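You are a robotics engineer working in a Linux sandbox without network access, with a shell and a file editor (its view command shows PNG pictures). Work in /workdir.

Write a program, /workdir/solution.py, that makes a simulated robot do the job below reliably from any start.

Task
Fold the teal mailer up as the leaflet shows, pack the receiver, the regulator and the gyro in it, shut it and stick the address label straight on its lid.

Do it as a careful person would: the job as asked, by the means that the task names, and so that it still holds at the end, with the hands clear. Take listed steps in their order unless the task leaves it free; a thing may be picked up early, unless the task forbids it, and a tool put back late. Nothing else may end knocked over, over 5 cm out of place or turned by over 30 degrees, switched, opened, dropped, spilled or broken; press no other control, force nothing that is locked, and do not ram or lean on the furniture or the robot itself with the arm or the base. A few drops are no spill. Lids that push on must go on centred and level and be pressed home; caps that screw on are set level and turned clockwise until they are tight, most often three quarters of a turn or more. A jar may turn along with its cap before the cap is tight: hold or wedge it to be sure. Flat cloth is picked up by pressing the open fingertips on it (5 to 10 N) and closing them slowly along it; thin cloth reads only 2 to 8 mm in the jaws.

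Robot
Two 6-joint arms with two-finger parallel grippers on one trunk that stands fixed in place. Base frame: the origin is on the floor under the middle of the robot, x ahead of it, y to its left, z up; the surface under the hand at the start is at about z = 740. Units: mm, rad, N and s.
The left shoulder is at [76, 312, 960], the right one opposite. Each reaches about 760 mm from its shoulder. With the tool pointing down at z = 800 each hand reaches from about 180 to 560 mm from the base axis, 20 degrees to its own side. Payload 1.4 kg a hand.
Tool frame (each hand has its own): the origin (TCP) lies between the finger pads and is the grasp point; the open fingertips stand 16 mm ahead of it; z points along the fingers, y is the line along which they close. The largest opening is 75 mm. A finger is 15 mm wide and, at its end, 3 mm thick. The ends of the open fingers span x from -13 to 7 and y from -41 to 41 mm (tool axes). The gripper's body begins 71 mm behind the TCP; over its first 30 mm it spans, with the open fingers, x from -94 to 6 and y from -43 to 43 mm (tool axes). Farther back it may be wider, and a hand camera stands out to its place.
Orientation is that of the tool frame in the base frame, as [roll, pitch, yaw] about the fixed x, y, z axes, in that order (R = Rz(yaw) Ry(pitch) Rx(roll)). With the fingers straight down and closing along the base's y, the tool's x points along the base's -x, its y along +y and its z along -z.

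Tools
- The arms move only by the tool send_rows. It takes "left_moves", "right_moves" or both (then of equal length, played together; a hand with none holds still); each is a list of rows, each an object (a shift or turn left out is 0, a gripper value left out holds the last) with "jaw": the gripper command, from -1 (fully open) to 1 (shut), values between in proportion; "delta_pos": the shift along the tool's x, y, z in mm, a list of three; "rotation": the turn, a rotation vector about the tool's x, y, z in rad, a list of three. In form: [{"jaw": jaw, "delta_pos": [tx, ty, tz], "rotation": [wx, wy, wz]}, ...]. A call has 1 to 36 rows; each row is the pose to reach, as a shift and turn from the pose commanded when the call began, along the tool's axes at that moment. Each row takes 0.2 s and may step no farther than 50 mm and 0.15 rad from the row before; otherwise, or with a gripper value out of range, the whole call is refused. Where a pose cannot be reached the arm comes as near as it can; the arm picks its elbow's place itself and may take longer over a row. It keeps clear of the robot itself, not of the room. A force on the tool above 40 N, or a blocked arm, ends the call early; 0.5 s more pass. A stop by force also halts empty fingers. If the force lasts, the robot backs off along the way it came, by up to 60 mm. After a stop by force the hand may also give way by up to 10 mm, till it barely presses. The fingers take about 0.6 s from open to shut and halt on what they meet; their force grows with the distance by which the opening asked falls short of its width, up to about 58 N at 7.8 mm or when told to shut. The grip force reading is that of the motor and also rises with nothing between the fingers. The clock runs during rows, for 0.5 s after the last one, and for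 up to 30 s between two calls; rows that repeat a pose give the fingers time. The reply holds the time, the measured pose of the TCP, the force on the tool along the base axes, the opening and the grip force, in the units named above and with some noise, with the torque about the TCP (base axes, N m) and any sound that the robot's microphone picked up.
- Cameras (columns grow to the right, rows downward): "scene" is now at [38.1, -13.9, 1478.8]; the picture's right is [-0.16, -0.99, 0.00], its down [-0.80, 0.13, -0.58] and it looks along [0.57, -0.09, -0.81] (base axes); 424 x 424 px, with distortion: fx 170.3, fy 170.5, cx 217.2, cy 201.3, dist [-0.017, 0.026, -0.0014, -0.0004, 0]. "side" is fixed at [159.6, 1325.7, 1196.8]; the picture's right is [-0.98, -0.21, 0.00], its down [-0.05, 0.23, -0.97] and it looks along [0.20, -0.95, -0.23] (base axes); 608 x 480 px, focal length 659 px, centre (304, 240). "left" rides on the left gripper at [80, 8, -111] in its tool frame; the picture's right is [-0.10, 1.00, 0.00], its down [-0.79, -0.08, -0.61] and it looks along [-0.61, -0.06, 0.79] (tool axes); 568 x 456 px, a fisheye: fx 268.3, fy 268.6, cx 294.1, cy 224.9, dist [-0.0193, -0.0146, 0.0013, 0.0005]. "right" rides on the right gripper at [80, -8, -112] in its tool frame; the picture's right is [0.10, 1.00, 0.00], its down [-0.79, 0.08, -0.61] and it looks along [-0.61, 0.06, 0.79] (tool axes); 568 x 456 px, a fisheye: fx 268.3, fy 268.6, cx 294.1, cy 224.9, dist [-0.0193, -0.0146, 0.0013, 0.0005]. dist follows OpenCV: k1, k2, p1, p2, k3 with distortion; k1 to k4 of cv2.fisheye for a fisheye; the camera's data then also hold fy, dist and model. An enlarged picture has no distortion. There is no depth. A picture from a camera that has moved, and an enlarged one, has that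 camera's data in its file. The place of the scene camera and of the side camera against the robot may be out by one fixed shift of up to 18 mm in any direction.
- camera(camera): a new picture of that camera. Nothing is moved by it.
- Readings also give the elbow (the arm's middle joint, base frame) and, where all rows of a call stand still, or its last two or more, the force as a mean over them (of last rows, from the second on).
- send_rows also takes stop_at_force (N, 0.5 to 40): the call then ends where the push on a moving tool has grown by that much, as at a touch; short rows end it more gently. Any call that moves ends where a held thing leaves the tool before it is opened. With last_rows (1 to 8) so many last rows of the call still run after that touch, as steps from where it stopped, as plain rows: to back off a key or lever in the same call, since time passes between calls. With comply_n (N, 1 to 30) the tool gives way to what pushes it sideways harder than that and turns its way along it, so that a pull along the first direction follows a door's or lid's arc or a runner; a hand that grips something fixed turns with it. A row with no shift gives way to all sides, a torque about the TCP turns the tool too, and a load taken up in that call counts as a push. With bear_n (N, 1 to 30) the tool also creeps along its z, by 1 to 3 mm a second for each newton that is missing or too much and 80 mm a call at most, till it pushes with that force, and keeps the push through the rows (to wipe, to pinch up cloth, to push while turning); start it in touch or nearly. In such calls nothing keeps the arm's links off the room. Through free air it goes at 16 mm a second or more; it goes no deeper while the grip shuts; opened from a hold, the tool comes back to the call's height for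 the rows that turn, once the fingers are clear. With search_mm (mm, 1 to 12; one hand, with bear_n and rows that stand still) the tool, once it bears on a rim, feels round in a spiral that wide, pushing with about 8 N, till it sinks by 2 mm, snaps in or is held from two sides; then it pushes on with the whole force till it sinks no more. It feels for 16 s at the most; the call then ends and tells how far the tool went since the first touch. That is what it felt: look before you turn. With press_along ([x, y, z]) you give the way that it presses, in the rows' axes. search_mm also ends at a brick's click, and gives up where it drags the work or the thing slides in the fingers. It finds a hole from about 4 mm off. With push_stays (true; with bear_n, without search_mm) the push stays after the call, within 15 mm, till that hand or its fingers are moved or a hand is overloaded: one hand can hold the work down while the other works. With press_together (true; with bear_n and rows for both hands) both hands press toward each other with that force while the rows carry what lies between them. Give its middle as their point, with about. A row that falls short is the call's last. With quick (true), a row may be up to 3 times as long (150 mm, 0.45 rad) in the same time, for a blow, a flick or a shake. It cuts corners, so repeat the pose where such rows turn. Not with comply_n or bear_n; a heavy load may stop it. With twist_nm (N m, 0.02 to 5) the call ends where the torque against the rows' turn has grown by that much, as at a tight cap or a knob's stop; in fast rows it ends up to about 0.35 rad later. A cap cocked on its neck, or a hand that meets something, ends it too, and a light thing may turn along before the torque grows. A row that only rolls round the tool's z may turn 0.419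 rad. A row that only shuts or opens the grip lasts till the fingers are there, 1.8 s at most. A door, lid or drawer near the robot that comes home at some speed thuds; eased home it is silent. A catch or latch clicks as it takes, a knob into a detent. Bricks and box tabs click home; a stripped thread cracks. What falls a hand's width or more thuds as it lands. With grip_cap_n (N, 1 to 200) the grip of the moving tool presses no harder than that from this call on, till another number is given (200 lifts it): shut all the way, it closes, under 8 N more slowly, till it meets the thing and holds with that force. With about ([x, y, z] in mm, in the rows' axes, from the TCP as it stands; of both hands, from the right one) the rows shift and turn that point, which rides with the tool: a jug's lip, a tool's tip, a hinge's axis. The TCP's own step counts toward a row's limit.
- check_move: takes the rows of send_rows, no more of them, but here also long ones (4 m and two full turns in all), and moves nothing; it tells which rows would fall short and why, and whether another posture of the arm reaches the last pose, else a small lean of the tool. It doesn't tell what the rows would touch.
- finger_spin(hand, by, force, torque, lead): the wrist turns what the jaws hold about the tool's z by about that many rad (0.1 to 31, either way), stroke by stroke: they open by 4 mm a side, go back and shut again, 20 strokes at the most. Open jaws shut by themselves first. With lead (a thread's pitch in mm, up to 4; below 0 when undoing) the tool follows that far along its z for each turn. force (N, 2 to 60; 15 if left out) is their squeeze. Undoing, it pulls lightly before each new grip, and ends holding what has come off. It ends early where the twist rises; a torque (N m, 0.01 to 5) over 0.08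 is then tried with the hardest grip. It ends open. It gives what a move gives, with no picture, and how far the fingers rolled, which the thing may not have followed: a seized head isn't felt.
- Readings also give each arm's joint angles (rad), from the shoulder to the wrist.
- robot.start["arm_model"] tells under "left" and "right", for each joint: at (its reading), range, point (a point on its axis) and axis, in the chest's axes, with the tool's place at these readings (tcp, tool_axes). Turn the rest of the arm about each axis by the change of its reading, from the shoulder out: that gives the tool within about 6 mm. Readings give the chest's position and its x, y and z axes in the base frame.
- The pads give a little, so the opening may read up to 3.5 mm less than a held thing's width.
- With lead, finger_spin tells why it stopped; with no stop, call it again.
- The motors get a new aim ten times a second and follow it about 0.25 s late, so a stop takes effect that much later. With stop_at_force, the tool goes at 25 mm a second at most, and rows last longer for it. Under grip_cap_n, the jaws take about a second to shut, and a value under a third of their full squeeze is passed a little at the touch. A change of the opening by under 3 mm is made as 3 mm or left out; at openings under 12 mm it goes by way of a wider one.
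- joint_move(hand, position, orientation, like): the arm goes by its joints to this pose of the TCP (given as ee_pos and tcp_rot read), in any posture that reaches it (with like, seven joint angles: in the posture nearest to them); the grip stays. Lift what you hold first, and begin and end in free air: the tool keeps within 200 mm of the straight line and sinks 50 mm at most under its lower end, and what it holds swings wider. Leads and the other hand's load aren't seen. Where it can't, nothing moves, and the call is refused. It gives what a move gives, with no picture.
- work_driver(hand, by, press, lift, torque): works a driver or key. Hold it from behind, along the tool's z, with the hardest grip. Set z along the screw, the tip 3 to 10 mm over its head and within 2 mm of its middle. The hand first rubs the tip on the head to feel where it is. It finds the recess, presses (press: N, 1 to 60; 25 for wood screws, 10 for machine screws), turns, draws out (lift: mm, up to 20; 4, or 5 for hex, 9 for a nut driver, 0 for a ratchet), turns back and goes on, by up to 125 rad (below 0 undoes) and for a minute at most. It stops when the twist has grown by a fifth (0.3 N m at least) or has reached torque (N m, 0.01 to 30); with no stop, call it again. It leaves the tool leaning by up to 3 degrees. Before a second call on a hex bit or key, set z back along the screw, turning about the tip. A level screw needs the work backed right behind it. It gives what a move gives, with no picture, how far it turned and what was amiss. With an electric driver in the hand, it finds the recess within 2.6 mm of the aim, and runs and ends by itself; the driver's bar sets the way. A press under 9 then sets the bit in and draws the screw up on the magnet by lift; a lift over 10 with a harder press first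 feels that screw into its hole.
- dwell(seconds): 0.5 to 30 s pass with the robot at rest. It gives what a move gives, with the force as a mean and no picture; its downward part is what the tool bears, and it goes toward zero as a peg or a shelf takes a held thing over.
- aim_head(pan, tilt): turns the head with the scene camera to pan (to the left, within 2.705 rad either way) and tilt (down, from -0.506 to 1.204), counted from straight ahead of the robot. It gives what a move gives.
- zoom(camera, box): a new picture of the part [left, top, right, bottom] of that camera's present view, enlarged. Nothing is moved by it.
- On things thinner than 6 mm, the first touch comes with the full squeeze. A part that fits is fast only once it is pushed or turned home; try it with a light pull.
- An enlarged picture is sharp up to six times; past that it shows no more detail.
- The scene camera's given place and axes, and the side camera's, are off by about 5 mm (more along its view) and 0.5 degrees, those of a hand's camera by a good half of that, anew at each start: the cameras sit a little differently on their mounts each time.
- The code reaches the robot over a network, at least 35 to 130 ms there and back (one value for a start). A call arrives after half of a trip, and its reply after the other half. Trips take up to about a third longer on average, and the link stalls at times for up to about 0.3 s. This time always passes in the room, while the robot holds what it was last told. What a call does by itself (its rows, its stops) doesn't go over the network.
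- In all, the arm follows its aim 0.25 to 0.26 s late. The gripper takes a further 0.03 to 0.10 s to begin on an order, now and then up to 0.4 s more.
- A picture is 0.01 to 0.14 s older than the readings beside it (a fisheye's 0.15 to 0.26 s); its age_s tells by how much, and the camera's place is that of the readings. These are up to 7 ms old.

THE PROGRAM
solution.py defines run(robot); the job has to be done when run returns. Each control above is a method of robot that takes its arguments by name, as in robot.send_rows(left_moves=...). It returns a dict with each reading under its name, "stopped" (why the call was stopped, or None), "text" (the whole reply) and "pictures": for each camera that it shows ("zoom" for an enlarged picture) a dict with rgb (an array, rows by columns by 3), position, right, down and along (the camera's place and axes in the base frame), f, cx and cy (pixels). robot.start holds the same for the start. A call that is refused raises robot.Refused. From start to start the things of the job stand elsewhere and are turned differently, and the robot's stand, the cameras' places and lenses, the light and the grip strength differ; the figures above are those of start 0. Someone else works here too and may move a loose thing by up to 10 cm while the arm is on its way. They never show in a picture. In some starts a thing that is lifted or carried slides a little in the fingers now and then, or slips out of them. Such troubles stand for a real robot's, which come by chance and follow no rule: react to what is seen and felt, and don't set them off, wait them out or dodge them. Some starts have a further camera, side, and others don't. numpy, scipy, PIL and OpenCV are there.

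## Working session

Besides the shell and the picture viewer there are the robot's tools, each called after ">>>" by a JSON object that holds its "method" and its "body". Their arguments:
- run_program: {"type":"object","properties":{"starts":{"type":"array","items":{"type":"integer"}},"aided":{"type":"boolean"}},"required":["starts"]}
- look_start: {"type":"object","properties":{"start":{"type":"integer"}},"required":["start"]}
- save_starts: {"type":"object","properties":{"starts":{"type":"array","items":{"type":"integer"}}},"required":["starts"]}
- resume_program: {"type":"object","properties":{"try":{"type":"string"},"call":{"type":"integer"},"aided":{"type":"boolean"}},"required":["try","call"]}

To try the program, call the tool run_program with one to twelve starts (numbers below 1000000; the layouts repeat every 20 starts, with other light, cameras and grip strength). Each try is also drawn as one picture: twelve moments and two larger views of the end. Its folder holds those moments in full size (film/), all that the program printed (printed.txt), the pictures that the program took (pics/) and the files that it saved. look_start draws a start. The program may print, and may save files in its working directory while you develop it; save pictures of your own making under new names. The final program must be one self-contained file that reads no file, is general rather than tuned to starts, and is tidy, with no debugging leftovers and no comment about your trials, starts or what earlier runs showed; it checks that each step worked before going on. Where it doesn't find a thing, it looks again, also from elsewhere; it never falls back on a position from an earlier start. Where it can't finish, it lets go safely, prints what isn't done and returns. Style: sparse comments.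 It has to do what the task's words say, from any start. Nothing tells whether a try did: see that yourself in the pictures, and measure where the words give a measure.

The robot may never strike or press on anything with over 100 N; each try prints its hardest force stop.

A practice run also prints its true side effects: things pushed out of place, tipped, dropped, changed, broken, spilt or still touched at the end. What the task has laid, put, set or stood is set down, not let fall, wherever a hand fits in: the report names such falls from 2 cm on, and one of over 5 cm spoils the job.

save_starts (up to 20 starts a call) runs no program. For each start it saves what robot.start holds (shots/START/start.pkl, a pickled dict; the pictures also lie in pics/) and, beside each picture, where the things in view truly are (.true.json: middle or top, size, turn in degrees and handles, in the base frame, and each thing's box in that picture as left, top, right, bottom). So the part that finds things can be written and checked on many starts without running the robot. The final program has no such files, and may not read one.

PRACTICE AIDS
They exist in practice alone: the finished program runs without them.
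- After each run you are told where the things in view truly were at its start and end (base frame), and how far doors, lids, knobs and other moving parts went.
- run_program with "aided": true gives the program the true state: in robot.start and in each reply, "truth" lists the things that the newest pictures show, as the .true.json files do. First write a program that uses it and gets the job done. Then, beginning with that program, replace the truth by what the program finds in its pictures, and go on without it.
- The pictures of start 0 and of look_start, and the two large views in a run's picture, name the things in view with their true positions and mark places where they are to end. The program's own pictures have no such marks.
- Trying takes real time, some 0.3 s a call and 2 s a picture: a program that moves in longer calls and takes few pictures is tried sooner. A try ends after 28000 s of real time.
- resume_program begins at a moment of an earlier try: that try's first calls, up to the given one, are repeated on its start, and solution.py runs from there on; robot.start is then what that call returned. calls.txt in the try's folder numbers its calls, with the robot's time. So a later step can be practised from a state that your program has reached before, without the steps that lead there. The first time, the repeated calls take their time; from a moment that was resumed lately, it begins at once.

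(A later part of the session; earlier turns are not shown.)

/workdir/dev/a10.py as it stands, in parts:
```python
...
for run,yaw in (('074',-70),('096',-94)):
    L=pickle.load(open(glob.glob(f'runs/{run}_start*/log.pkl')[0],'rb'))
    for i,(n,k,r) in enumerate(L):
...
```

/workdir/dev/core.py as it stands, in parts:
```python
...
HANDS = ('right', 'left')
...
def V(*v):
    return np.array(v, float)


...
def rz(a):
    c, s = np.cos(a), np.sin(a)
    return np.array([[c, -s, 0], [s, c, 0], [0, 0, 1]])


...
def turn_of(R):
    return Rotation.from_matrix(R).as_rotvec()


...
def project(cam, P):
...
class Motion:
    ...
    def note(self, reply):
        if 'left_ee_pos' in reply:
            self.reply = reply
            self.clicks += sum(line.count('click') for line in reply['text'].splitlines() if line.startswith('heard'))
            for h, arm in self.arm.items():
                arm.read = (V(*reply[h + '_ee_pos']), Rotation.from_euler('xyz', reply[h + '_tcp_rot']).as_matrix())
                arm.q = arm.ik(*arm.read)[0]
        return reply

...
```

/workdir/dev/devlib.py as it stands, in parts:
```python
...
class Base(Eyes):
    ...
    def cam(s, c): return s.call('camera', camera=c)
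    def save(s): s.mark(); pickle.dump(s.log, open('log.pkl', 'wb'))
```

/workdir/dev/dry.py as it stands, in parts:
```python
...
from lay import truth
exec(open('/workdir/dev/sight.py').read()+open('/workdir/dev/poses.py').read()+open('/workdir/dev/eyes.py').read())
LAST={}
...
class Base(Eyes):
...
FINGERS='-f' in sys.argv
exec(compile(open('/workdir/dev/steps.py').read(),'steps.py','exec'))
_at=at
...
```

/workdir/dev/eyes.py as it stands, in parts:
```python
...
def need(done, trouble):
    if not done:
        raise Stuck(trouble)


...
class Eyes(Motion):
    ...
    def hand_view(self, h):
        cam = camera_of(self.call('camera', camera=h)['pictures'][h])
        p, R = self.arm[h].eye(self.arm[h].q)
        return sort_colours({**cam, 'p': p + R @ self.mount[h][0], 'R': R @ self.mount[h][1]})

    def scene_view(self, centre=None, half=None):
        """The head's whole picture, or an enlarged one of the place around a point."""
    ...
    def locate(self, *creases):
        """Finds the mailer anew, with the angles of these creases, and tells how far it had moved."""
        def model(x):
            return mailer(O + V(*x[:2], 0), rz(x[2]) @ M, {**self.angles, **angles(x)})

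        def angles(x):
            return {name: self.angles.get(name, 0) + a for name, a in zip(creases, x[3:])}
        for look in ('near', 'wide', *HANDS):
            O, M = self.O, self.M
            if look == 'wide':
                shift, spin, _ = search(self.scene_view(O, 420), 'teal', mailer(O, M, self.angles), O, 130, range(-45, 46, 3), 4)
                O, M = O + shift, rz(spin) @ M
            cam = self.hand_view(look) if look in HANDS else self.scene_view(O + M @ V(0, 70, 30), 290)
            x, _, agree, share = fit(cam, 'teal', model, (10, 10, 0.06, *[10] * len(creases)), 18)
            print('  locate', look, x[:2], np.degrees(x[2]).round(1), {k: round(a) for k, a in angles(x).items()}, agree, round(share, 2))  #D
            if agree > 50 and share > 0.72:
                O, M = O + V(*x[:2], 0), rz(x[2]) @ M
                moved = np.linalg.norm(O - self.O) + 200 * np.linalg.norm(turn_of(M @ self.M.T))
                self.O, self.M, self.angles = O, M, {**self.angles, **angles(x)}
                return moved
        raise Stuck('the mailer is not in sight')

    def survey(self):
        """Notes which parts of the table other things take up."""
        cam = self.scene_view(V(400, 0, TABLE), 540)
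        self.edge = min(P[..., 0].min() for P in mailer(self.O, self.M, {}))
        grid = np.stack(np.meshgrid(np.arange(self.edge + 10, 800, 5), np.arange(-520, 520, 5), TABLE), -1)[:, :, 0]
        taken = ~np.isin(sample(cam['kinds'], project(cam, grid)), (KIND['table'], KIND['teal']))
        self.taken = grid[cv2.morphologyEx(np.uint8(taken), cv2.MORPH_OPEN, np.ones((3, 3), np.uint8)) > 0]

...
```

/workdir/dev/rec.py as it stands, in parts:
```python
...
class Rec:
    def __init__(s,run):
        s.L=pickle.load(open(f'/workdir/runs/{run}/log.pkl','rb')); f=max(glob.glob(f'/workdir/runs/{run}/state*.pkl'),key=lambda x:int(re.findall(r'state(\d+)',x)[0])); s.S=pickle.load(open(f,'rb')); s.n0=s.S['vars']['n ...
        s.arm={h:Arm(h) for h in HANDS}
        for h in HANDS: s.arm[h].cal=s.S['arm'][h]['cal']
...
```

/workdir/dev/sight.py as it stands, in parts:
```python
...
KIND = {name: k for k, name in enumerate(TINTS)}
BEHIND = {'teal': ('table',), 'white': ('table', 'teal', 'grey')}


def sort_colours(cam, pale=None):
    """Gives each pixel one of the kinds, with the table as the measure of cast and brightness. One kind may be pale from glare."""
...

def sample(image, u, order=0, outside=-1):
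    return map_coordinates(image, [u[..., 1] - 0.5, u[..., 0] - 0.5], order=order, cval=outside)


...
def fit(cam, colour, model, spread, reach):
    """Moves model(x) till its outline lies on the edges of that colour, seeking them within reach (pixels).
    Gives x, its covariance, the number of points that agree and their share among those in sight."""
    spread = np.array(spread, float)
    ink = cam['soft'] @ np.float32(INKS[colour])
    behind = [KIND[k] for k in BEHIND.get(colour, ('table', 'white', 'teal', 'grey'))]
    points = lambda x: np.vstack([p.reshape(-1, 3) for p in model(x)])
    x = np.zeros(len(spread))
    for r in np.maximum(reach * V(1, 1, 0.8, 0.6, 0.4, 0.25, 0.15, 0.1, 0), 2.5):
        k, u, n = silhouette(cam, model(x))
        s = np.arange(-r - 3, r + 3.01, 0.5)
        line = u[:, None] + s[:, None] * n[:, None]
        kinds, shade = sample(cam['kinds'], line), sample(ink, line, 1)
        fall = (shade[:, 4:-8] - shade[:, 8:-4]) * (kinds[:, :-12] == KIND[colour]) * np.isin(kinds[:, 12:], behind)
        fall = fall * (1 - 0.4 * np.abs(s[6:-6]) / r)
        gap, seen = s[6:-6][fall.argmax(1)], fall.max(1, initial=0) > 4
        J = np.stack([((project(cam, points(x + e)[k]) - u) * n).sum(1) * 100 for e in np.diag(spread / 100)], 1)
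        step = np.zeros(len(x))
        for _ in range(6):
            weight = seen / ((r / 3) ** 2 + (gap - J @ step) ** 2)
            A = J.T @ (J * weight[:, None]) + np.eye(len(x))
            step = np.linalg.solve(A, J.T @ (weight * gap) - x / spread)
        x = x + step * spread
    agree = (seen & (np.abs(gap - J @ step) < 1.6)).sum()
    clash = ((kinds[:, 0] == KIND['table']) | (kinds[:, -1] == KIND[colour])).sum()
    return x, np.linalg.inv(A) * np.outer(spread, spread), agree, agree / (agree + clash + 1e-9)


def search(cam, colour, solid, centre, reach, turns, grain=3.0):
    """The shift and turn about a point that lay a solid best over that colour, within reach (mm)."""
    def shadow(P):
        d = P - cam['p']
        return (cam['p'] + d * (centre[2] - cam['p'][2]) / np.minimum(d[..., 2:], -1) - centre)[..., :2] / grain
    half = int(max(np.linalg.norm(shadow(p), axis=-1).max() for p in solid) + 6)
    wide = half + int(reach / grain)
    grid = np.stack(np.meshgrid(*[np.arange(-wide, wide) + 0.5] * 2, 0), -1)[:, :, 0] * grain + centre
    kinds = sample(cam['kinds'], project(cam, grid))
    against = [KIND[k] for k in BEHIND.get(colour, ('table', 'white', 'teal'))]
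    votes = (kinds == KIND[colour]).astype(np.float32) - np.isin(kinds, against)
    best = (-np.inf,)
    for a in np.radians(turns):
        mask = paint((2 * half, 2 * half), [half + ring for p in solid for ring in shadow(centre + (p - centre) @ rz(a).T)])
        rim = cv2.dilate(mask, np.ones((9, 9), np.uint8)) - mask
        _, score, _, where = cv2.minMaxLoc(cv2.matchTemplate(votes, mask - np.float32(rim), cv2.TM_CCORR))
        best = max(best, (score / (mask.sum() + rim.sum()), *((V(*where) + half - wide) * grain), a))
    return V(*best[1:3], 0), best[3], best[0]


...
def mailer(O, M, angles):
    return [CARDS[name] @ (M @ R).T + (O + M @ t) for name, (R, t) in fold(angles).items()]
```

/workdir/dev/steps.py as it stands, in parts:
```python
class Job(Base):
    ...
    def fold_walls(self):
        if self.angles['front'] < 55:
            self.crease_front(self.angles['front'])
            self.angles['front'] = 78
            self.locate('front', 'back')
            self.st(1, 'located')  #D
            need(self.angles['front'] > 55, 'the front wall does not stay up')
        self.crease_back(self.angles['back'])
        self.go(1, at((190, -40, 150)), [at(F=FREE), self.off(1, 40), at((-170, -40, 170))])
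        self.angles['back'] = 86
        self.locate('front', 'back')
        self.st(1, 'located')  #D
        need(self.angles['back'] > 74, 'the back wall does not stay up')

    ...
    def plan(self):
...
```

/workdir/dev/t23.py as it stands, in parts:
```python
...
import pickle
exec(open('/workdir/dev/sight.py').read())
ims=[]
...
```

```bash
cd /workdir && for s in 1 2 5 6 8 10 11 18 19 13 16; do echo "== $s: $(cat runs/104_start$s/out.txt | sed -n '/STAGE 2/,/STAGE 4/p' | grep -E "^\[[0-9]+\] " | grep -oE "^\[[0-9]+\] [a-z(0-9.,]+ | B=[0-9]+" | tr -d '\n' | sed -E 's/\[[0-9]+\] ([a-z(0-9.,]+)  B=/@\1=/g; s/\[[0-9]+\] [a-z(0-9.,]+ //g; s/@/ /g')"; done; ./o 104 1 | sed -n '/STAGE 2/,/MARK 108/p'
```

```text
== 1:  over=43 free=43 located=43 wall=132 (7,=141 (9.5,=143 (11.5,=145 over=147 holds=81 shifted=81 located=81 back=61 stood=92 free=85 front=85 outside=85 shut=85 slid=85 shut=85 slid=84 outside=84 shut=84 slid=84 shut=84 slid=84 outside=84 shut=84 slid=84 shut=84 slid=84 holds=81 shifted=80 located=80 outside=80 shut=80 slid=80 shut=80 slid=80 outside=80 shut=80 slid=80 shut=80 slid=80 outside=80 shut=80 slid=80 shut=80 slid=80 holds=78 shifted=78 located=78 outside=78 shut=78 slid=78 let=78 shut=78 slid=78 let=78 outside=78 shut=78 slid=78 let=78 shut=78 slid=78 let=78 outside=78 shut=79 shut=80 slid=81 pressed=81 shut=84 slid=84
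== 2:  over=43 free=43 located=43 wall=132 (7,=141 (9.5,=143 (11.5,=145 over=148 holds=82 shifted=81 located=81 back=62 stood=92 free=86 front=86 outside=85 shut=85 slid=85 shut=85 slid=85 outside=85 shut=86 shut=86 shut=86 slid=86
== 5:  over=44 free=44 located=44 wall=132 (7,=140 (9.5,=143 (11.5,=145 (13.5,=147 over=149 holds=83 shifted=82 located=82 back=67 stood=92 free=87 front=87 free=87 outside=87 shut=87 shut=87 shut=87 shut=86 slid=86
== 6:  over=44 free=44 located=44 wall=132 (7,=141 (9.5,=144 (11.5,=146 over=148 holds=82 shifted=81 located=81 back=63 stood=92 free=86 front=86 outside=86 shut=86 slid=86 shut=86 slid=86 free=86 outside=86 shut=86 shut=86 shut=86 shut=86 shut=85 slid=86
== 8:  over=43 free=43 located=43 wall=132 (7,=141 (9.5,=144 over=145 holds=80 shifted=79 located=79 back=59 stood=92 free=84 front=84 outside=83 shut=83 slid=83
== 10:  over=43 free=43 located=43 wall=132 (7,=141 (9.5,=144 over=146 holds=80 shifted=79 located=79 back=59 stood=92 free=84 front=84 outside=84 shut=84 slid=84 shut=84 slid=84 free=84 outside=84 shut=83 slid=83 shut=83 slid=83 outside=83 shut=84 slid=86
== 11:  over=44 free=44 located=44 wall=132 (7,=140 (9.5,=143 (11.5,=145 over=148 holds=82 shifted=81 located=81 back=62 stood=92 free=85 front=85 outside=85 shut=85 slid=86
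== 18:  over=44 free=44 located=44 wall=132 (7,=141 (9.5,=144 over=146 holds=80 shifted=79 located=79 back=59 stood=92 free=84 front=84 outside=84 shut=84 slid=83 shut=83 slid=83 outside=83 shut=84 slid=86
== 19:  over=43 free=43 located=43 wall=131 (7,=140 (9.5,=143 (11.5,=145 over=147 holds=81 shifted=80 located=80 back=62 stood=92 free=85 front=85 outside=85 rolling=85 shut=85 shut=85 slid=86
== 13:  over=42 free=42 located=42 wall=132 (7,=141 (9.5,=143 over=145 holds=79 shifted=78 located=78 back=58 stood=92 free=83 front=83 outside=83 shut=83 slid=83 shut=83 slid=83 outside=83 shut=83 slid=83 shut=83 slid=83 outside=83 shut=83 slid=83 shut=83 slid=83 holds=78 shifted=78 located=78 outside=78 shut=80 slid=81 shut=82 slid=82 outside=79 rolling=79 shut=79 slid=79 shut=79 slid=79 outside=79 shut=79 slid=79 shut=79 slid=79
== 16:  over=40 free=40 located=40 wall=130 (7,=141 (9.5,=143 (11.5,=145 (13.5,=146 over=148 holds=82 shifted=81 located=81 back=64 stood=92 free=86 front=86 free=86 outside=86 shut=86 slid=86 shut=86 slid=86 free=86 outside=86 shut=86 slid=86 shut=86 slid=86 free=86 outside=86 shut=86 slid=86 shut=86 slid=86 holds=80 shifted=80 located=80 free=80 outside=80 shut=80 slid=80 shut=80 slid=80 outside=80 shut=80 slid=80 shut=80 slid=80 outside=80 shut=82 slid=82 shut=86 slid=86 holds=80 shifted=79 located=79 free=79 outside=79 rolling=79 shut=79 slid=79 pressed=79 shut=79 slid=79 pressed=79 free=79 outside=79 rolling=79 shut=79 slid=79 pressed=79 shut=79 slid=79 pressed=79 free=79 outside=79 rolling=79 shut=79 slid=79 pressed=79 shut=79 slid=79 pressed=79
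STAGE 2
[76] over  r 35,17,36 d -1,-2,3 F -1,-5,4 w75 box -1,1,1 0 F=137 B=43 Lfe=-4 Rfe=-4
[77] free  r 65,-43,104 d -1,-1,0 F -1,0,-1 w75 box -1,1,1 0 B=43 F=78
  locate near [0.2 0.1] -0.0 {'front': 68, 'back': 43} 203 0.91
[78] located  r 65,-43,104 d -1,-1,0 F -1,0,-1 w75 box -1,1,1 0 B=43 F=78
[82] tuck  r 61,-73,134 d -3,8,3 F 1,3,1 box -1,1,2 0 L=6
[83] wall  r 43,7,62 d -1,-2,5 F 0,-1,2 box -1,1,2 0 L=4 B=132 F=78
[84] (7, 142)  r 43,-1,47 d -1,-9,5 F 1,3,8 box -1,1,1 0 L=10 B=141 Rbe=-7 F=78
[85] (9.5, 145)  r 43,-4,44 d -1,-6,8 F -2,5,6 box -1,0,1 0 L=10 B=143 Rbe=-12 F=78
[86] (11.5, 147)  r 43,-7,42 d -1,-3,10 F -1,4,6 box -1,0,1 0 L=10 B=145 Rbe=-17 F=78
[87] over  r 43,-8,40 d -2,-2,13 F -2,4,5 box -1,0,1 0 L=10 B=147 Rbe=-25 F=78
[88] free  r 149,112,174 d -1,-1,2 F 0,-3,0 box -1,-1,2 0 Lbe=-9 Rbe=-9
  locate near [ 1.2 -0.6] -0.5 {'front': 78, 'back': 88} 250 0.76
[90] located  r 189,-41,150 d 1,2,0 F 0,2,0 box -2,-2,2 1 
clock 184.7
MARK 90
STAGE 3
  locate near [-1.2 -0.3] 0.0 {} 200 0.79
[94] holds  l 170,-42,170 d 0,1,0 F 0,0,0 w74 r -58,-58,36 d 2,0,2 F 0,-1,18 w2 box -2,4,2 1 F=86 Rbe=-9 B=81
[96] shifted  l 150,-49,171 d 0,0,-1 F 0,1,-1 w74 r -59,-56,36 d 3,-2,2 F -1,0,17 w2 box 0,8,2 0 F=86 Rbe=-9 B=81
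  locate near [ 6.  -3.1] -0.4 {'back': 83} 222 0.79
[97] located  l 153,-56,171 d 0,0,-1 F 0,1,-1 w74 box -3,1,2 0 F=86 Rbe=-9 B=81
[100] back  l 60,51,37 d -3,-6,-3 F 2,-1,1 box -3,1,1 0 Lbe=146 F=86 B=61
[101] free  l 157,13,83 d 0,1,2 F -1,1,-2 box -3,1,2 0 F=86 Lbe=84
[103] stood  l 57,57,179 d 1,6,5 F 0,2,0 box -3,1,2 0 F=86 Rbe=-9 B=92
[104] free  l 199,1,169 d 1,-1,1 F 0,1,0 box -3,1,2 0 F=86 Rbe=-9 B=85
[107] front  l 62,-41,26 d -1,10,5 F 2,-1,0 box -3,1,2 0 Lfe=168 F=86 Lbe=84 B=85
[108] free  l 156,-35,84 d 1,0,0 F 0,2,-1 box -3,1,2 0 F=86 Lfe=97 Lbe=84
MARK 108
```

```bash
cd /workdir && python3 - <<'E'
import re
p='dev/sight.py'; t=open(p).read()
t=t.replace("""BEHIND = {'teal': ('table',), 'white': ('table', 'teal', 'grey')}
""","""ALIKE = {'teal': ('teal', 'green')}
BEHIND = {'teal': ('table',), 'white': ('table', 'teal', 'grey')}
""")
t=t.replace("""def sample(image""","""def among(kinds, *names):
    return np.isin(kinds, [KIND[name] for name in names])


def sample(image""")
t=t.replace("""    behind = [KIND[k] for k in BEHIND.get(colour, ('table', 'white', 'teal', 'grey'))]
""","""    alike, behind = ALIKE.get(colour, [colour]), BEHIND.get(colour, ('table', 'white', 'teal', 'grey'))
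""")
t=t.replace("(kinds[:, :-12] == KIND[colour]) * np.isin(kinds[:, 12:], behind)","among(kinds[:, :-12], *alike) * among(kinds[:, 12:], *behind)")
t=t.replace("((kinds[:, 0] == KIND['table']) | (kinds[:, -1] == KIND[colour])).sum()","(among(kinds[:, 0], 'table') | among(kinds[:, -1], colour)).sum()")
t=t.replace("""    against = [KIND[k] for k in BEHIND.get(colour, ('table', 'white', 'teal'))]
    votes = (kinds == KIND[colour]).astype(np.float32) - np.isin(kinds, against)
""","""    votes = np.float32(among(kinds, colour)) - among(kinds, *BEHIND.get(colour, ('table', 'white', 'teal')))
""")
open(p,'w').write(t)
p='dev/eyes.py'; t=open(p).read()
t=t.replace("~np.isin(sample(cam['kinds'], project(cam, grid)), (KIND['table'], KIND['teal']))","~among(sample(cam['kinds'], project(cam, grid)), 'table', 'teal')")
open(p,'w').write(t)
E
ls runs/104_start3; ./o 104 3 | sed -n '/STAGE 2/,$p' | head -50; cat dev/v4.py; cat dev/t23.py
```

```text
calls.txt
film
film.png
log.pkl
out.txt
pics
printed.txt
solution.py
state113.pkl
state38.pkl
state71.pkl
state92.pkl
STAGE 2
[76] over  r 35,16,36 d -1,-1,2 F 0,-5,5 w75 box -1,-10,1 0 F=137 B=43 Lfe=-5 Rfe=-5
[77] free  r 65,-43,102 d -1,-1,1 F -1,1,-1 w75 box -1,-10,1 0 B=43 F=78
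  locate near [10.2 -1.1] -3.1 {'front': 65, 'back': 38} 92 0.58
  locate wide [0.2 4. ] 0.0 {'front': 69, 'back': 39} 215 0.91
[80] located  r 65,-43,102 d -1,-1,1 F -1,1,-1 w75 box -1,-10,1 0 B=43 F=78
[84] tuck  r 62,-72,133 d -4,8,4 F -1,1,0 box -1,-10,2 0 L=6
[85] wall  r 45,6,62 d -3,-1,6 F 1,0,2 box -1,-10,2 0 L=4 B=133 F=78
[86] (7, 142)  r 46,-3,49 d -5,-7,4 F 1,5,6 box -1,-10,1 0 L=11 B=141 Rbe=-7 F=78
[87] (9.5, 145)  r 47,-6,46 d -6,-4,7 F 1,5,7 box -1,-10,1 0 L=11 B=143 Rbe=-12 F=78
[88] (11.5, 148)  r 48,-8,42 d -6,-2,10 F 0,5,8 box -1,-10,1 0 L=12 B=145 Rbe=-18 F=78
[89] over  r 47,-10,40 d -6,0,12 F -1,5,7 box -1,-11,1 0 L=10 Rbe=-27 B=148 F=77
[90] free  r 150,113,176 d -2,-1,0 F -1,1,0 box -1,-11,2 0 Lbe=-10 Rbe=-10
  locate near [ 8.6 -0.6] -0.2 {'front': 87, 'back': 90} 185 0.78
[92] located  r 191,-48,150 d 0,0,0 F 0,2,0 box -1,-20,2 0 Rbe=-10
clock 183.3
MARK 92
STAGE 3
  locate near [-3.7  0.6] -1.5 {} 105 0.66
  locate wide [10.2 -0.5] 0.3 {} 132 0.54
  locate right [-1.8  0.9] -1.0 {} 63 0.38
  locate left [-15.7   5. ] -1.7 {} 107 0.4
RETRY the mailer is not in sight
  locate near [ 1.8 -0.2] -0.1 {} 224 0.63
  locate wide [ 6.  -0.3] 0.1 {} 234 0.62
  locate right [-14.   -2.1] 1.5 {} 209 0.62
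  locate left [0.1 1. ] 2.6 {} 191 0.69
Traceback (most recent call last):
  File "solution.py", line 801, in retry
    return step()
  File "solution.py", line 1534, in <lambda>
    ('the left side', lambda: self.retry(lambda: self.close_side(-1))),
                                                 ~~~~~~~~~~~~~~~^^^^
  File "solution.py", line 1137, in close_side
    self.hold_front(s)
    ~~~~~~~~~~~~~~~^^^
  File "solution.py", line 1047, in hold_front
    self.unmoved()
    ~~~~~~~~~~~~^^
  File "solution.py", line 825, in unmoved
    need(self.locate() < 15, 'the mailer has been moved')
         ~~~~~~~~~~~^^
  File "solution.py", line 733, in locate
    raise Stuck('the mailer is not in sight')
<run_path>.Stuck: the mailer is not in sight

During handling of the above exception, another exception occurred:

Traceback (most recent call last):
  File "solution.py", line 1548, in run
import sys,json,glob
sys.path.insert(0,'/workdir/dev')
from PIL import Image
src=''.join(open(f'/workdir/dev/{n}.py').read() for n in ('core','box','sight')); exec(src)
PAL=np.array([[200,160,110],[90,90,90],[0,170,170],[0,200,0],[0,0,255],[255,255,0],[255,255,255]],np.uint8)
if __name__=='__main__':
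    out=[]
    for f in sys.argv[1:]:
        rgb=np.array(Image.open(f).convert('RGB')); c=sort_colours({'rgb':rgb})
        out.append(np.vstack([cv2.resize(rgb,(480,480)),cv2.resize(PAL[c['kinds']],(480,480),interpolation=0)]))
    Image.fromarray(np.hstack(out)).save('/workdir/pics/a.png')
from lay import *
from geo import LAY
import pickle
exec(open('/workdir/dev/sight.py').read())
ims=[]
for s in range(20):
    st=pickle.load(open(f'/workdir/shots/{s}/start.pkl','rb')); c=camera_of(st['pictures']['scene']); x0,y0,_=LAY[s]
    X,Y=np.meshgrid(np.arange(x0+900,x0+220,-2.5),np.arange(y0+380,y0-370,-2.5),indexing='ij')
    u=project(c,np.stack([X,Y,0*X+740],-1)).astype(np.float32)-.5
    im=cv2.remap(c['rgb'][...,::-1].copy(),u[...,0],u[...,1],cv2.INTER_CUBIC)
    for x in (300,350): cv2.line(im,(0,int((900-x)/2.5)),(300,int((900-x)/2.5)),(0,0,255))
    for y in (-200,0,200): cv2.line(im,(int((380-y)/2.5),230),(int((380-y)/2.5),250),(255,0,0))
    cv2.putText(im,str(s),(3,14),0,.5,(255,0,0)); ims.append(im)
cv2.imwrite('/workdir/pics/a.png',np.vstack([np.hstack(ims[i:i+5]) for i in range(0,20,5)]))
```

```bash
cd /workdir && cat > dev/rp.py <<'E'
"""replay logged replies through the present sight code: rp.py RUN START FROMSTAGE TOSTAGE [steps file]"""
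import sys,glob,pickle,base64,re,os,io,contextlib
run,start,a,b=map(int,sys.argv[1:5]); d=f'/workdir/runs/{run:03d}_start{start}'
marks=sorted(int(re.findall(r'state(\d+)',f)[0]) for f in glob.glob(d+'/state*.pkl'))
for m in marks:
    st=pickle.load(open(f'{d}/state{m}.pkl','rb'))
    if st['vars'].get('first')==a: break
STATE=base64.b64encode(pickle.dumps(st))
src=''.join(open(f'/workdir/dev/{n}.py').read() for n in ('core','box','sight','poses','eyes','devlib',sys.argv[5] if len(sys.argv)>5 else 'steps'))
exec(compile(src,'all','exec'))
log=pickle.load(open(d+'/log.pkl','rb'))
class End(Exception): pass
class R:
    start=log[m-1][2]; k=m
    def __getattr__(s,n):
        def f(**kw):
            while s.k<len(log) and log[s.k][0]!=n:
                if n in('zoom','camera'): raise End(f'{s.k} {n} {log[s.k][0]}')
                s.k+=1
            if s.k>=len(log): raise End('end')
            s.k+=1; return log[s.k-1][2]
        return f
os.chdir('/tmp')
if 'left_ee_pos' not in R.start: R.start=[l[2] for l in log[:m] if 'left_ee_pos' in l[2]][-1]
j=Job(R()); j.mark=lambda:0
j.st=lambda s,tag='',*a,**k: Base.st(j,s,tag) if tag in('located',) else 0
try:
    for k,(n,s) in enumerate(j.plan()):
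        if a<=k<=b: s()
except (End,Stuck) as e: print('END',repr(e))
E
for s in 3 1 5 16; do echo == $s; python3 dev/rp.py 104 $s 2 3 steps_104 2>&1 | grep -v "!" | cut -c1-150 | head -14; done
```

```text
== 3
  locate near [-0.1 -0.1] 0.1 {'front': 69, 'back': 38} 289 0.92
[78] located  r 65,-43,102 d -1,-1,1 F -1,1,-1 w75 box -1,-10,1 0 B=43 F=78
  locate near [ 9.  -0.5] -0.2 {'front': 87, 'back': 90} 187 0.78
[90] located  r 191,-48,150 d 0,0,0 F 0,2,0 box -1,-20,2 0 Rbe=-10
  locate near [-5.4  0.4] -1.5 {} 119 0.65
  locate wide [3.4 0.5] -1.6 {} 120 0.69
  locate right [-1.7  0.9] -1.1 {} 63 0.39
  locate left [-15.6   5. ] -1.6 {} 112 0.41
RETRY the mailer is not in sight
  locate near [ 1.6 -0.2] -0.1 {} 233 0.64
  locate wide [ 5.9 -0.3] 0.1 {} 238 0.63
  locate right [-14.2  -2.1] 1.5 {} 208 0.6
  locate left [-0.8  1.3] 2.6 {} 192 0.72
END End('111 zoom send_rows')
== 1
  locate near [-0.3  0.1] 0.0 {'front': 68, 'back': 43} 283 0.93
[78] located  r 65,-43,104 d -1,-1,0 F -1,0,-1 w75 box -1,2,1 0 B=43 F=78
  locate near [-0.9 -0.8] -0.3 {'front': 67, 'back': 87} 370 0.9
[90] located  r 189,-39,150 d 1,1,0 F 0,2,0 box -2,1,2 0 
  locate near [-0.2 -0.2] -0.1 {} 283 0.87
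  locate near [ 5.8 -3.1] -0.4 {'back': 83} 231 0.8
[97] located  l 153,-56,171 d 0,0,-1 F 0,1,-1 w74 box -3,2,2 0 F=86 Rbe=-9 B=81
RETRY the tabs of a side wall did not click
  locate near [-0.1  1.9] 0.2 {'outer-': 2} 302 0.84
  locate near [0.3 0.1] 0.1 {} 213 0.77
  locate near [ 1.9 -4. ] -0.3 {'back': 81} 253 0.82
[211] located  l 235,-23,169 d -1,-3,1 F 1,0,0 box -3,2,2 0 F=87 Rbe=-9 B=80
RETRY the tabs of a side wall did not click
  locate near [-0.1  1.4] 0.3 {'outer-': 1} 338 0.89
== 5
  locate near [-0.1 -0.4] 0.1 {'front': 69, 'back': 43} 285 0.97
[85] located  r 64,-43,105 d -1,-1,-2 F 0,-1,-1 w75 box 11,-6,1 -3 B=44 F=78
  locate near [11.3  2.2] -0.1 {'front': 67, 'back': 92} 272 0.62
  locate wide [6.8 1.4] -0.1 {'front': 71, 'back': 91} 220 0.69
  locate right [-1.8 -2.8] -0.9 {'front': 81, 'back': 88} 364 0.84
[101] located  r 188,-36,149 d 1,1,1 F 0,1,0 box 8,-5,2 -2 Rbe=-13
  locate near [0.5 2.8] 0.6 {} 254 0.88
  locate near [ 2.  -2.2] -0.1 {'back': 83} 284 0.94
[108] located  l 148,-66,171 d 0,0,-1 F 0,0,-1 w75 box 12,-3,1 -2 F=86 Rbe=-13 B=82
  locate near [0.2 0.2] -0.2 {} 349 0.97
[145] located  r 232,-41,169 d -1,1,1 F -1,-2,-1 box 12,-3,1 -3 Lt=94 Lfe=90 Lo=90 Li=86
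== 16
  locate near [ 0.3 -0.5] 0.2 {'front': 68, 'back': 40} 299 0.91
[78] located  r 59,-44,107 d 5,-1,-3 F 0,0,0 w74 box 9,1,1 -2 B=40 F=78
  locate near [-2.1  0.4] -0.5 {'front': 67, 'back': 88} 342 0.88
[91] located  r 192,-34,152 d -2,-3,-2 F 0,1,0 box 9,0,2 -1 Rw=2 Rbe=-11
  locate near [ 0.1 -0.4] -0.0 {} 262 0.83
  locate near [3.6 0.6] 0.4 {'back': 83} 288 0.86
[98] located  l 200,-37,171 d -1,-1,-1 F 0,1,0 w75 box 9,-1,2 -1 F=87 Rbe=-11 B=81 Rw=2
RETRY the tabs of a side wall did not click
  locate near [ 5.4 -0.2] -0.4 {'outer-': 1} 327 0.94
  locate near [-0.  -0.3] 0.0 {} 243 0.86
  locate near [ 6.3 -4.2] -0.6 {'back': 80} 284 0.87
[212] located  l 314,-37,169 d 0,1,1 F 1,-1,-1 box 9,-1,2 -1 F=87 Rbe=-11 B=80 Lfe=97 Rw=2
RETRY the tabs of a side wall did not click
  locate near [13.9 -2.9] -2.2 {'outer-': 33} 250 0.76
```

```bash
cd /workdir && cat > dev/v5.py <<'E'
import sys,pickle
exec(''.join(open(f'/workdir/dev/{n}.py').read() for n in ('core','box','sight')))
from PIL import Image
PAL=np.array([[200,160,110],[90,90,90],[0,170,170],[0,200,0],[0,0,255],[255,255,0],[255,255,255]],np.uint8)
out=[]
for a in sys.argv[2:]:
    s,c=a.split(':'); log=pickle.load(open(f'/workdir/runs/{int(sys.argv[1]):03d}_start{s}/log.pkl','rb'))
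    k=int(c)-1
    while log[k][0] not in('zoom','camera'): k-=1
    rgb=np.array(list(log[k][2]['pictures'].values())[0]['rgb']); c=sort_colours({'rgb':rgb}); print(rgb.shape, {t['name'][12:]:round(t['now']) for t in log[k][2]['truth'] if 'now' in t and abs(t['now'])>1})
    out.append(np.vstack([cv2.resize(rgb,(600,600)),cv2.resize(PAL[c['kinds']],(600,600),interpolation=0)]))
Image.fromarray(np.hstack(out)).save('/workdir/pics/a.png')
E
python3 dev/v5.py 104 3:92 5:99 1:90
```

```text
(424, 424, 3) {'right front ear': -1, 'left front ear': -1, 'right back ear': -10}
(424, 424, 3) {'right front ear': -1, 'left front ear': -1, 'right back ear': -13}
(424, 424, 3) {'right front ear': -1, 'left front ear': -1}
```

View /workdir/pics/a.png

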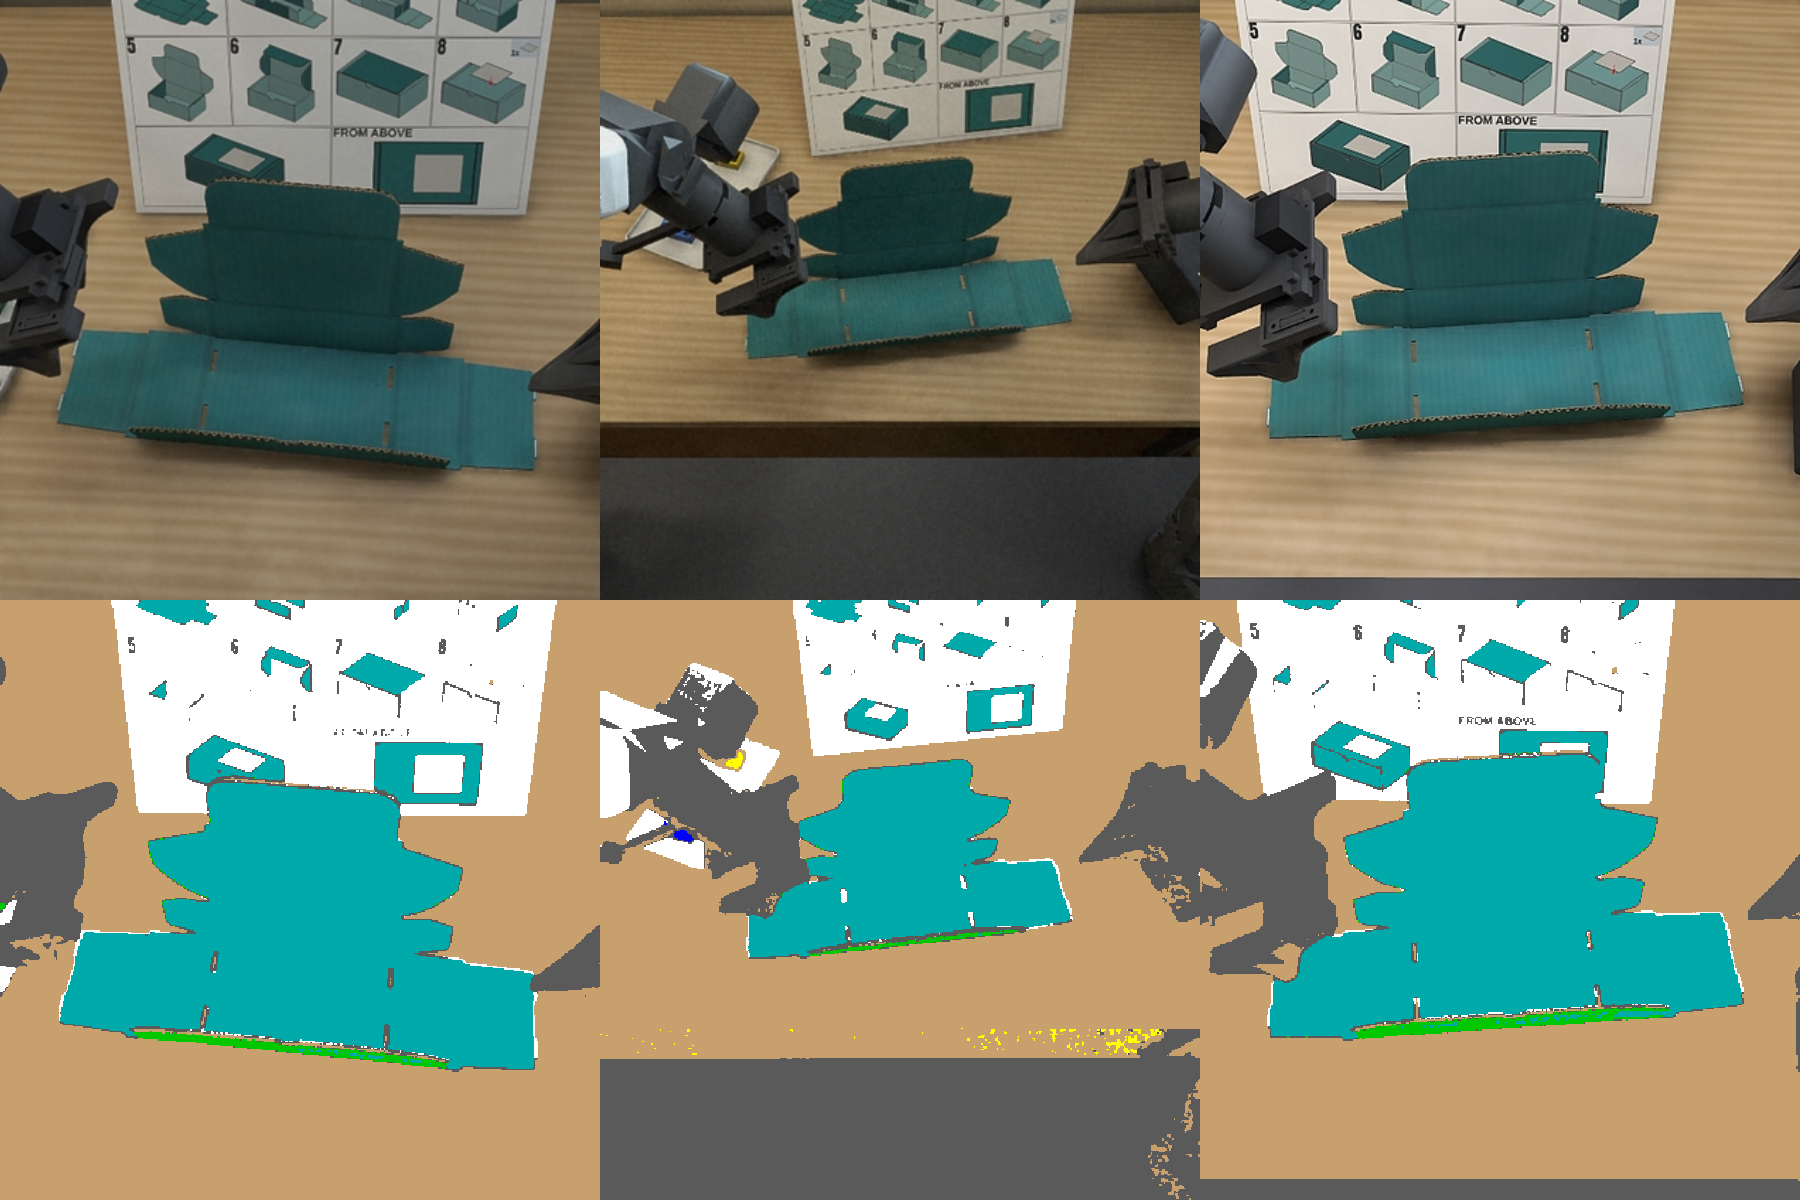

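```bash
cd /workdir && python3 - <<'E'
p='dev/sight.py'; t=open(p).read()
t=t.replace("""ALIKE = {'teal': ('teal', 'green')}
""","")
t=t.replace("""    alike, behind = ALIKE.get(colour, [colour]), BEHIND.get(colour, ('table', 'white', 'teal', 'grey'))
""","""    sorted_, behind = cam['kinds'].copy(), BEHIND.get(colour, ('table', 'white', 'teal', 'grey'))
    if colour == 'teal':  # the card's shaded faces look green, and its cut edges like the table
        sorted_[cv2.morphologyEx(np.uint8(among(sorted_, 'teal', 'green')), cv2.MORPH_CLOSE, np.ones((6, 6), np.uint8)) > 0] = KIND['teal']
""")
t=t.replace("among(kinds[:, :-12], *alike)","among(kinds[:, :-12], colour)").replace("kinds, shade = sample(cam['kinds'], line)","kinds, shade = sample(sorted_, line)")
t=t.replace("np.ones((6, 6)","np.ones((7, 7)")
open(p,'w').write(t)
E
for s in 3 1 5 16 2 8; do echo == $s; python3 dev/rp.py 104 $s 2 3 steps_104 2>&1 | grep -v "!" | cut -c1-150 | head -7| sed -E 's/ [lr] [-0-9,]+ d .* box/ box/'; done
```

```text
== 3
  locate near [-0.1 -0.1] 0.1 {'front': 69, 'back': 38} 290 0.96
[78] located  box -1,-10,1 0 B=43 F=78
  locate near [-0.1  0.4] -0.1 {'front': 69, 'back': 87} 376 0.91
[90] located  box -1,-11,2 0 Rbe=-10
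  locate near [-0.3 -0.8] -0.1 {} 256 0.87
RETRY the front wall was missed
  locate near [0.2 0.6] 0.1 {'front': 69} 377 0.91
== 1
  locate near [-0.3  0.1] 0.0 {'front': 68, 'back': 43} 283 0.92
[78] located  box -1,2,1 0 B=43 F=78
  locate near [-1.  -0.8] -0.4 {'front': 67, 'back': 87} 364 0.9
[90] located  box -2,1,2 0 
  locate near [-0.1 -0.2] -0.1 {} 279 0.87
  locate near [ 5.8 -3.1] -0.4 {'back': 83} 231 0.79
[97] located  box -3,2,2 0 F=86 Rbe=-9 B=81
== 5
  locate near [-0.1 -0.4] 0.1 {'front': 69, 'back': 43} 283 0.95
[85] located  box 11,-6,1 -3 B=44 F=78
  locate near [-0.5  0.4] -0.3 {'front': 68, 'back': 88} 377 0.97
[98] located  box 11,-6,2 -2 Rbe=-13
  locate near [0.1 0.1] 0.1 {} 288 0.98
  locate near [ 2.  -2.2] -0.1 {'back': 83} 284 0.93
[105] located  box 12,-3,1 -2 F=86 Rbe=-13 B=82
== 16
  locate near [ 0.2 -0.6] 0.3 {'front': 68, 'back': 40} 300 0.92
[78] located  box 9,1,1 -2 B=40 F=78
  locate near [-2.3  0.5] -0.7 {'front': 68, 'back': 88} 368 0.89
[91] located  box 9,1,2 -1 Rw=2 Rbe=-11
  locate near [ 0.1 -0.3] -0.0 {} 278 0.83
  locate near [3.6 0.5] 0.4 {'back': 83} 287 0.85
[98] located  box 9,-1,2 -1 F=87 Rbe=-11 B=81 Rw=2
== 2
  locate near [-0.  -0.3] 0.1 {'front': 69, 'back': 43} 275 0.93
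[78] located  box 3,-1,1 -1 B=43 F=78
  locate near [-1.2 -0.5] -0.5 {'front': 68, 'back': 87} 357 0.89
[90] located  box 4,-1,2 -1 Rbe=-10
  locate near [-0.  -0.3] -0.0 {} 260 0.88
  locate near [ 2.9 -4.2] -0.4 {'back': 83} 246 0.84
[97] located  box 3,0,1 -1 F=86 Rbe=-10 B=81
== 8
  locate near [0.2 0.2] 0.2 {'front': 68, 'back': 44} 294 0.94
[78] located  box -10,8,1 2 B=43 F=77
  locate near [-1.5 -0.6] -0.5 {'front': 67, 'back': 85} 402 0.94
[89] located  box -11,8,2 2 Rbe=-7
  locate near [-0.2 -0.1] -0.1 {} 299 0.87
  locate near [ 1.2 -0.7] 0.3 {'back': 81} 295 0.9
[96] located  box -10,10,2 2 F=87 Rbe=-7 B=79
```

```bash
cd /workdir && python3 - <<'E'
p='dev/eyes.py'; t=open(p).read()
a=t.index("        for look in ('near', 'wide', *HANDS):"); b=t.index("    def survey")
t=t[:a]+"""        best = 0
        for look in ('near', 'wide', *HANDS):
            O, M = self.O, self.M
            if look == 'wide':
                shift, spin, _ = search(self.scene_view(O, 420), 'teal', mailer(O, M, self.angles), O, 130, range(-45, 46, 3), 4)
                O, M = O + shift, rz(spin) @ M
            cam = self.hand_view(look) if look in HANDS else self.scene_view(O + M @ V(0, 70, 30), 290)
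            x, _, agree, share = fit(cam, 'teal', model, (10, 10, 0.06, *[10] * len(creases)), 18)
            print('  locate', look, x[:2], np.degrees(x[2]).round(1), {k: round(a) for k, a in angles(x).items()}, agree, round(share, 2))  #D
            if agree > 50 and share > best:
                best, found = share, (O + V(*x[:2], 0), rz(x[2]) @ M, {**self.angles, **angles(x)})
            if best > 0.75:
                break
        need(best > 0.64, 'the mailer is not in sight')
        moved = np.linalg.norm(found[0] - self.O) + 200 * np.linalg.norm(turn_of(found[1] @ self.M.T))
        self.O, self.M, self.angles = found
        return moved

"""+t[b:]
open(p,'w').write(t)
for p in ('dev/steps.py','dev/steps_104.py'):
    t=open(p).read()
    t=t.replace("        self.angles['back'] = 86\n","        self.angles.update({'back': 86, 'back ear+': -9, 'back ear-': -9})\n")
    open(p,'w').write(t)
E
(for s in 2 5 8 ; do python3 dev/rp.py 104 $s 2 9 steps_104 2>&1 | grep -E "locate |END|RETRY" | awk '{printf "%s ", ($1=="locate") ? substr($2,1,1) $NF : $0}'; echo; done > /tmp/a.txt &
for s in 10 11 18; do python3 dev/rp.py 104 $s 2 9 steps_104 2>&1 | grep -E "locate |END|RETRY" | awk '{printf "%s ", ($1=="locate") ? substr($2,1,1) $NF : $0}'; echo; done > /tmp/b.txt; wait); cat /tmp/a.txt /tmp/b.txt
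```

```text
n0.93 n0.91 n0.89 n0.84 n0.92 n0.88 n0.94 n0.91 n0.91 n0.91 n0.91 n0.91 n0.85 n0.91 n0.89 n0.98 n0.97 n1.0 n1.0 RETRY the label was missed n1.0 n1.0 n1.0 n1.0 
n0.95 n0.99 n0.99 n0.95 n0.99 n0.96 n0.97 n0.98 n0.98 n0.99 n0.99 n0.97 n0.92 n0.88 n0.98 n0.94 n0.98 n0.97 n1.0 n1.0 n1.0 n1.0 
n0.94 n0.94 n0.86 n0.9 n0.92 n0.88 n0.93 n0.9 n0.91 n0.94 n0.89 n0.9 n0.86 n0.84 n0.97 n0.97 n0.99 n0.98 n0.99 n1.0 n0.99 n1.0 
n0.97 n0.99 n0.98 n0.97 n1.0 n0.97 n0.98 n0.98 n0.99 n0.99 n0.99 n0.99 n0.99 n0.8 n0.98 n0.98 n0.98 n0.98 n1.0 n1.0 n0.99 n1.0 
n1.0 n0.98 n0.97 n0.92 n1.0 n0.99 n0.98 n1.0 n1.0 n1.0 n1.0 n0.98 n1.0 n0.77 n0.99 n0.98 n0.97 n0.97 n1.0 n1.0 n1.0 n1.0 RETRY the label is not on the lid n1.0 n1.0 RETRY the label was missed n1.0 n1.0 n0.99 n1.0 
n0.9 n0.94 n0.91 n0.85 n0.95 n0.9 n0.97 n0.94 n0.95 n0.95 n0.94 n0.95 n0.86 n0.81 n0.99 n0.99 n0.98 n0.97 n0.99 n1.0 n1.0 n1.0 RETRY the label is not on the lid n0.99 n0.99 n1.0 n1.0 
```

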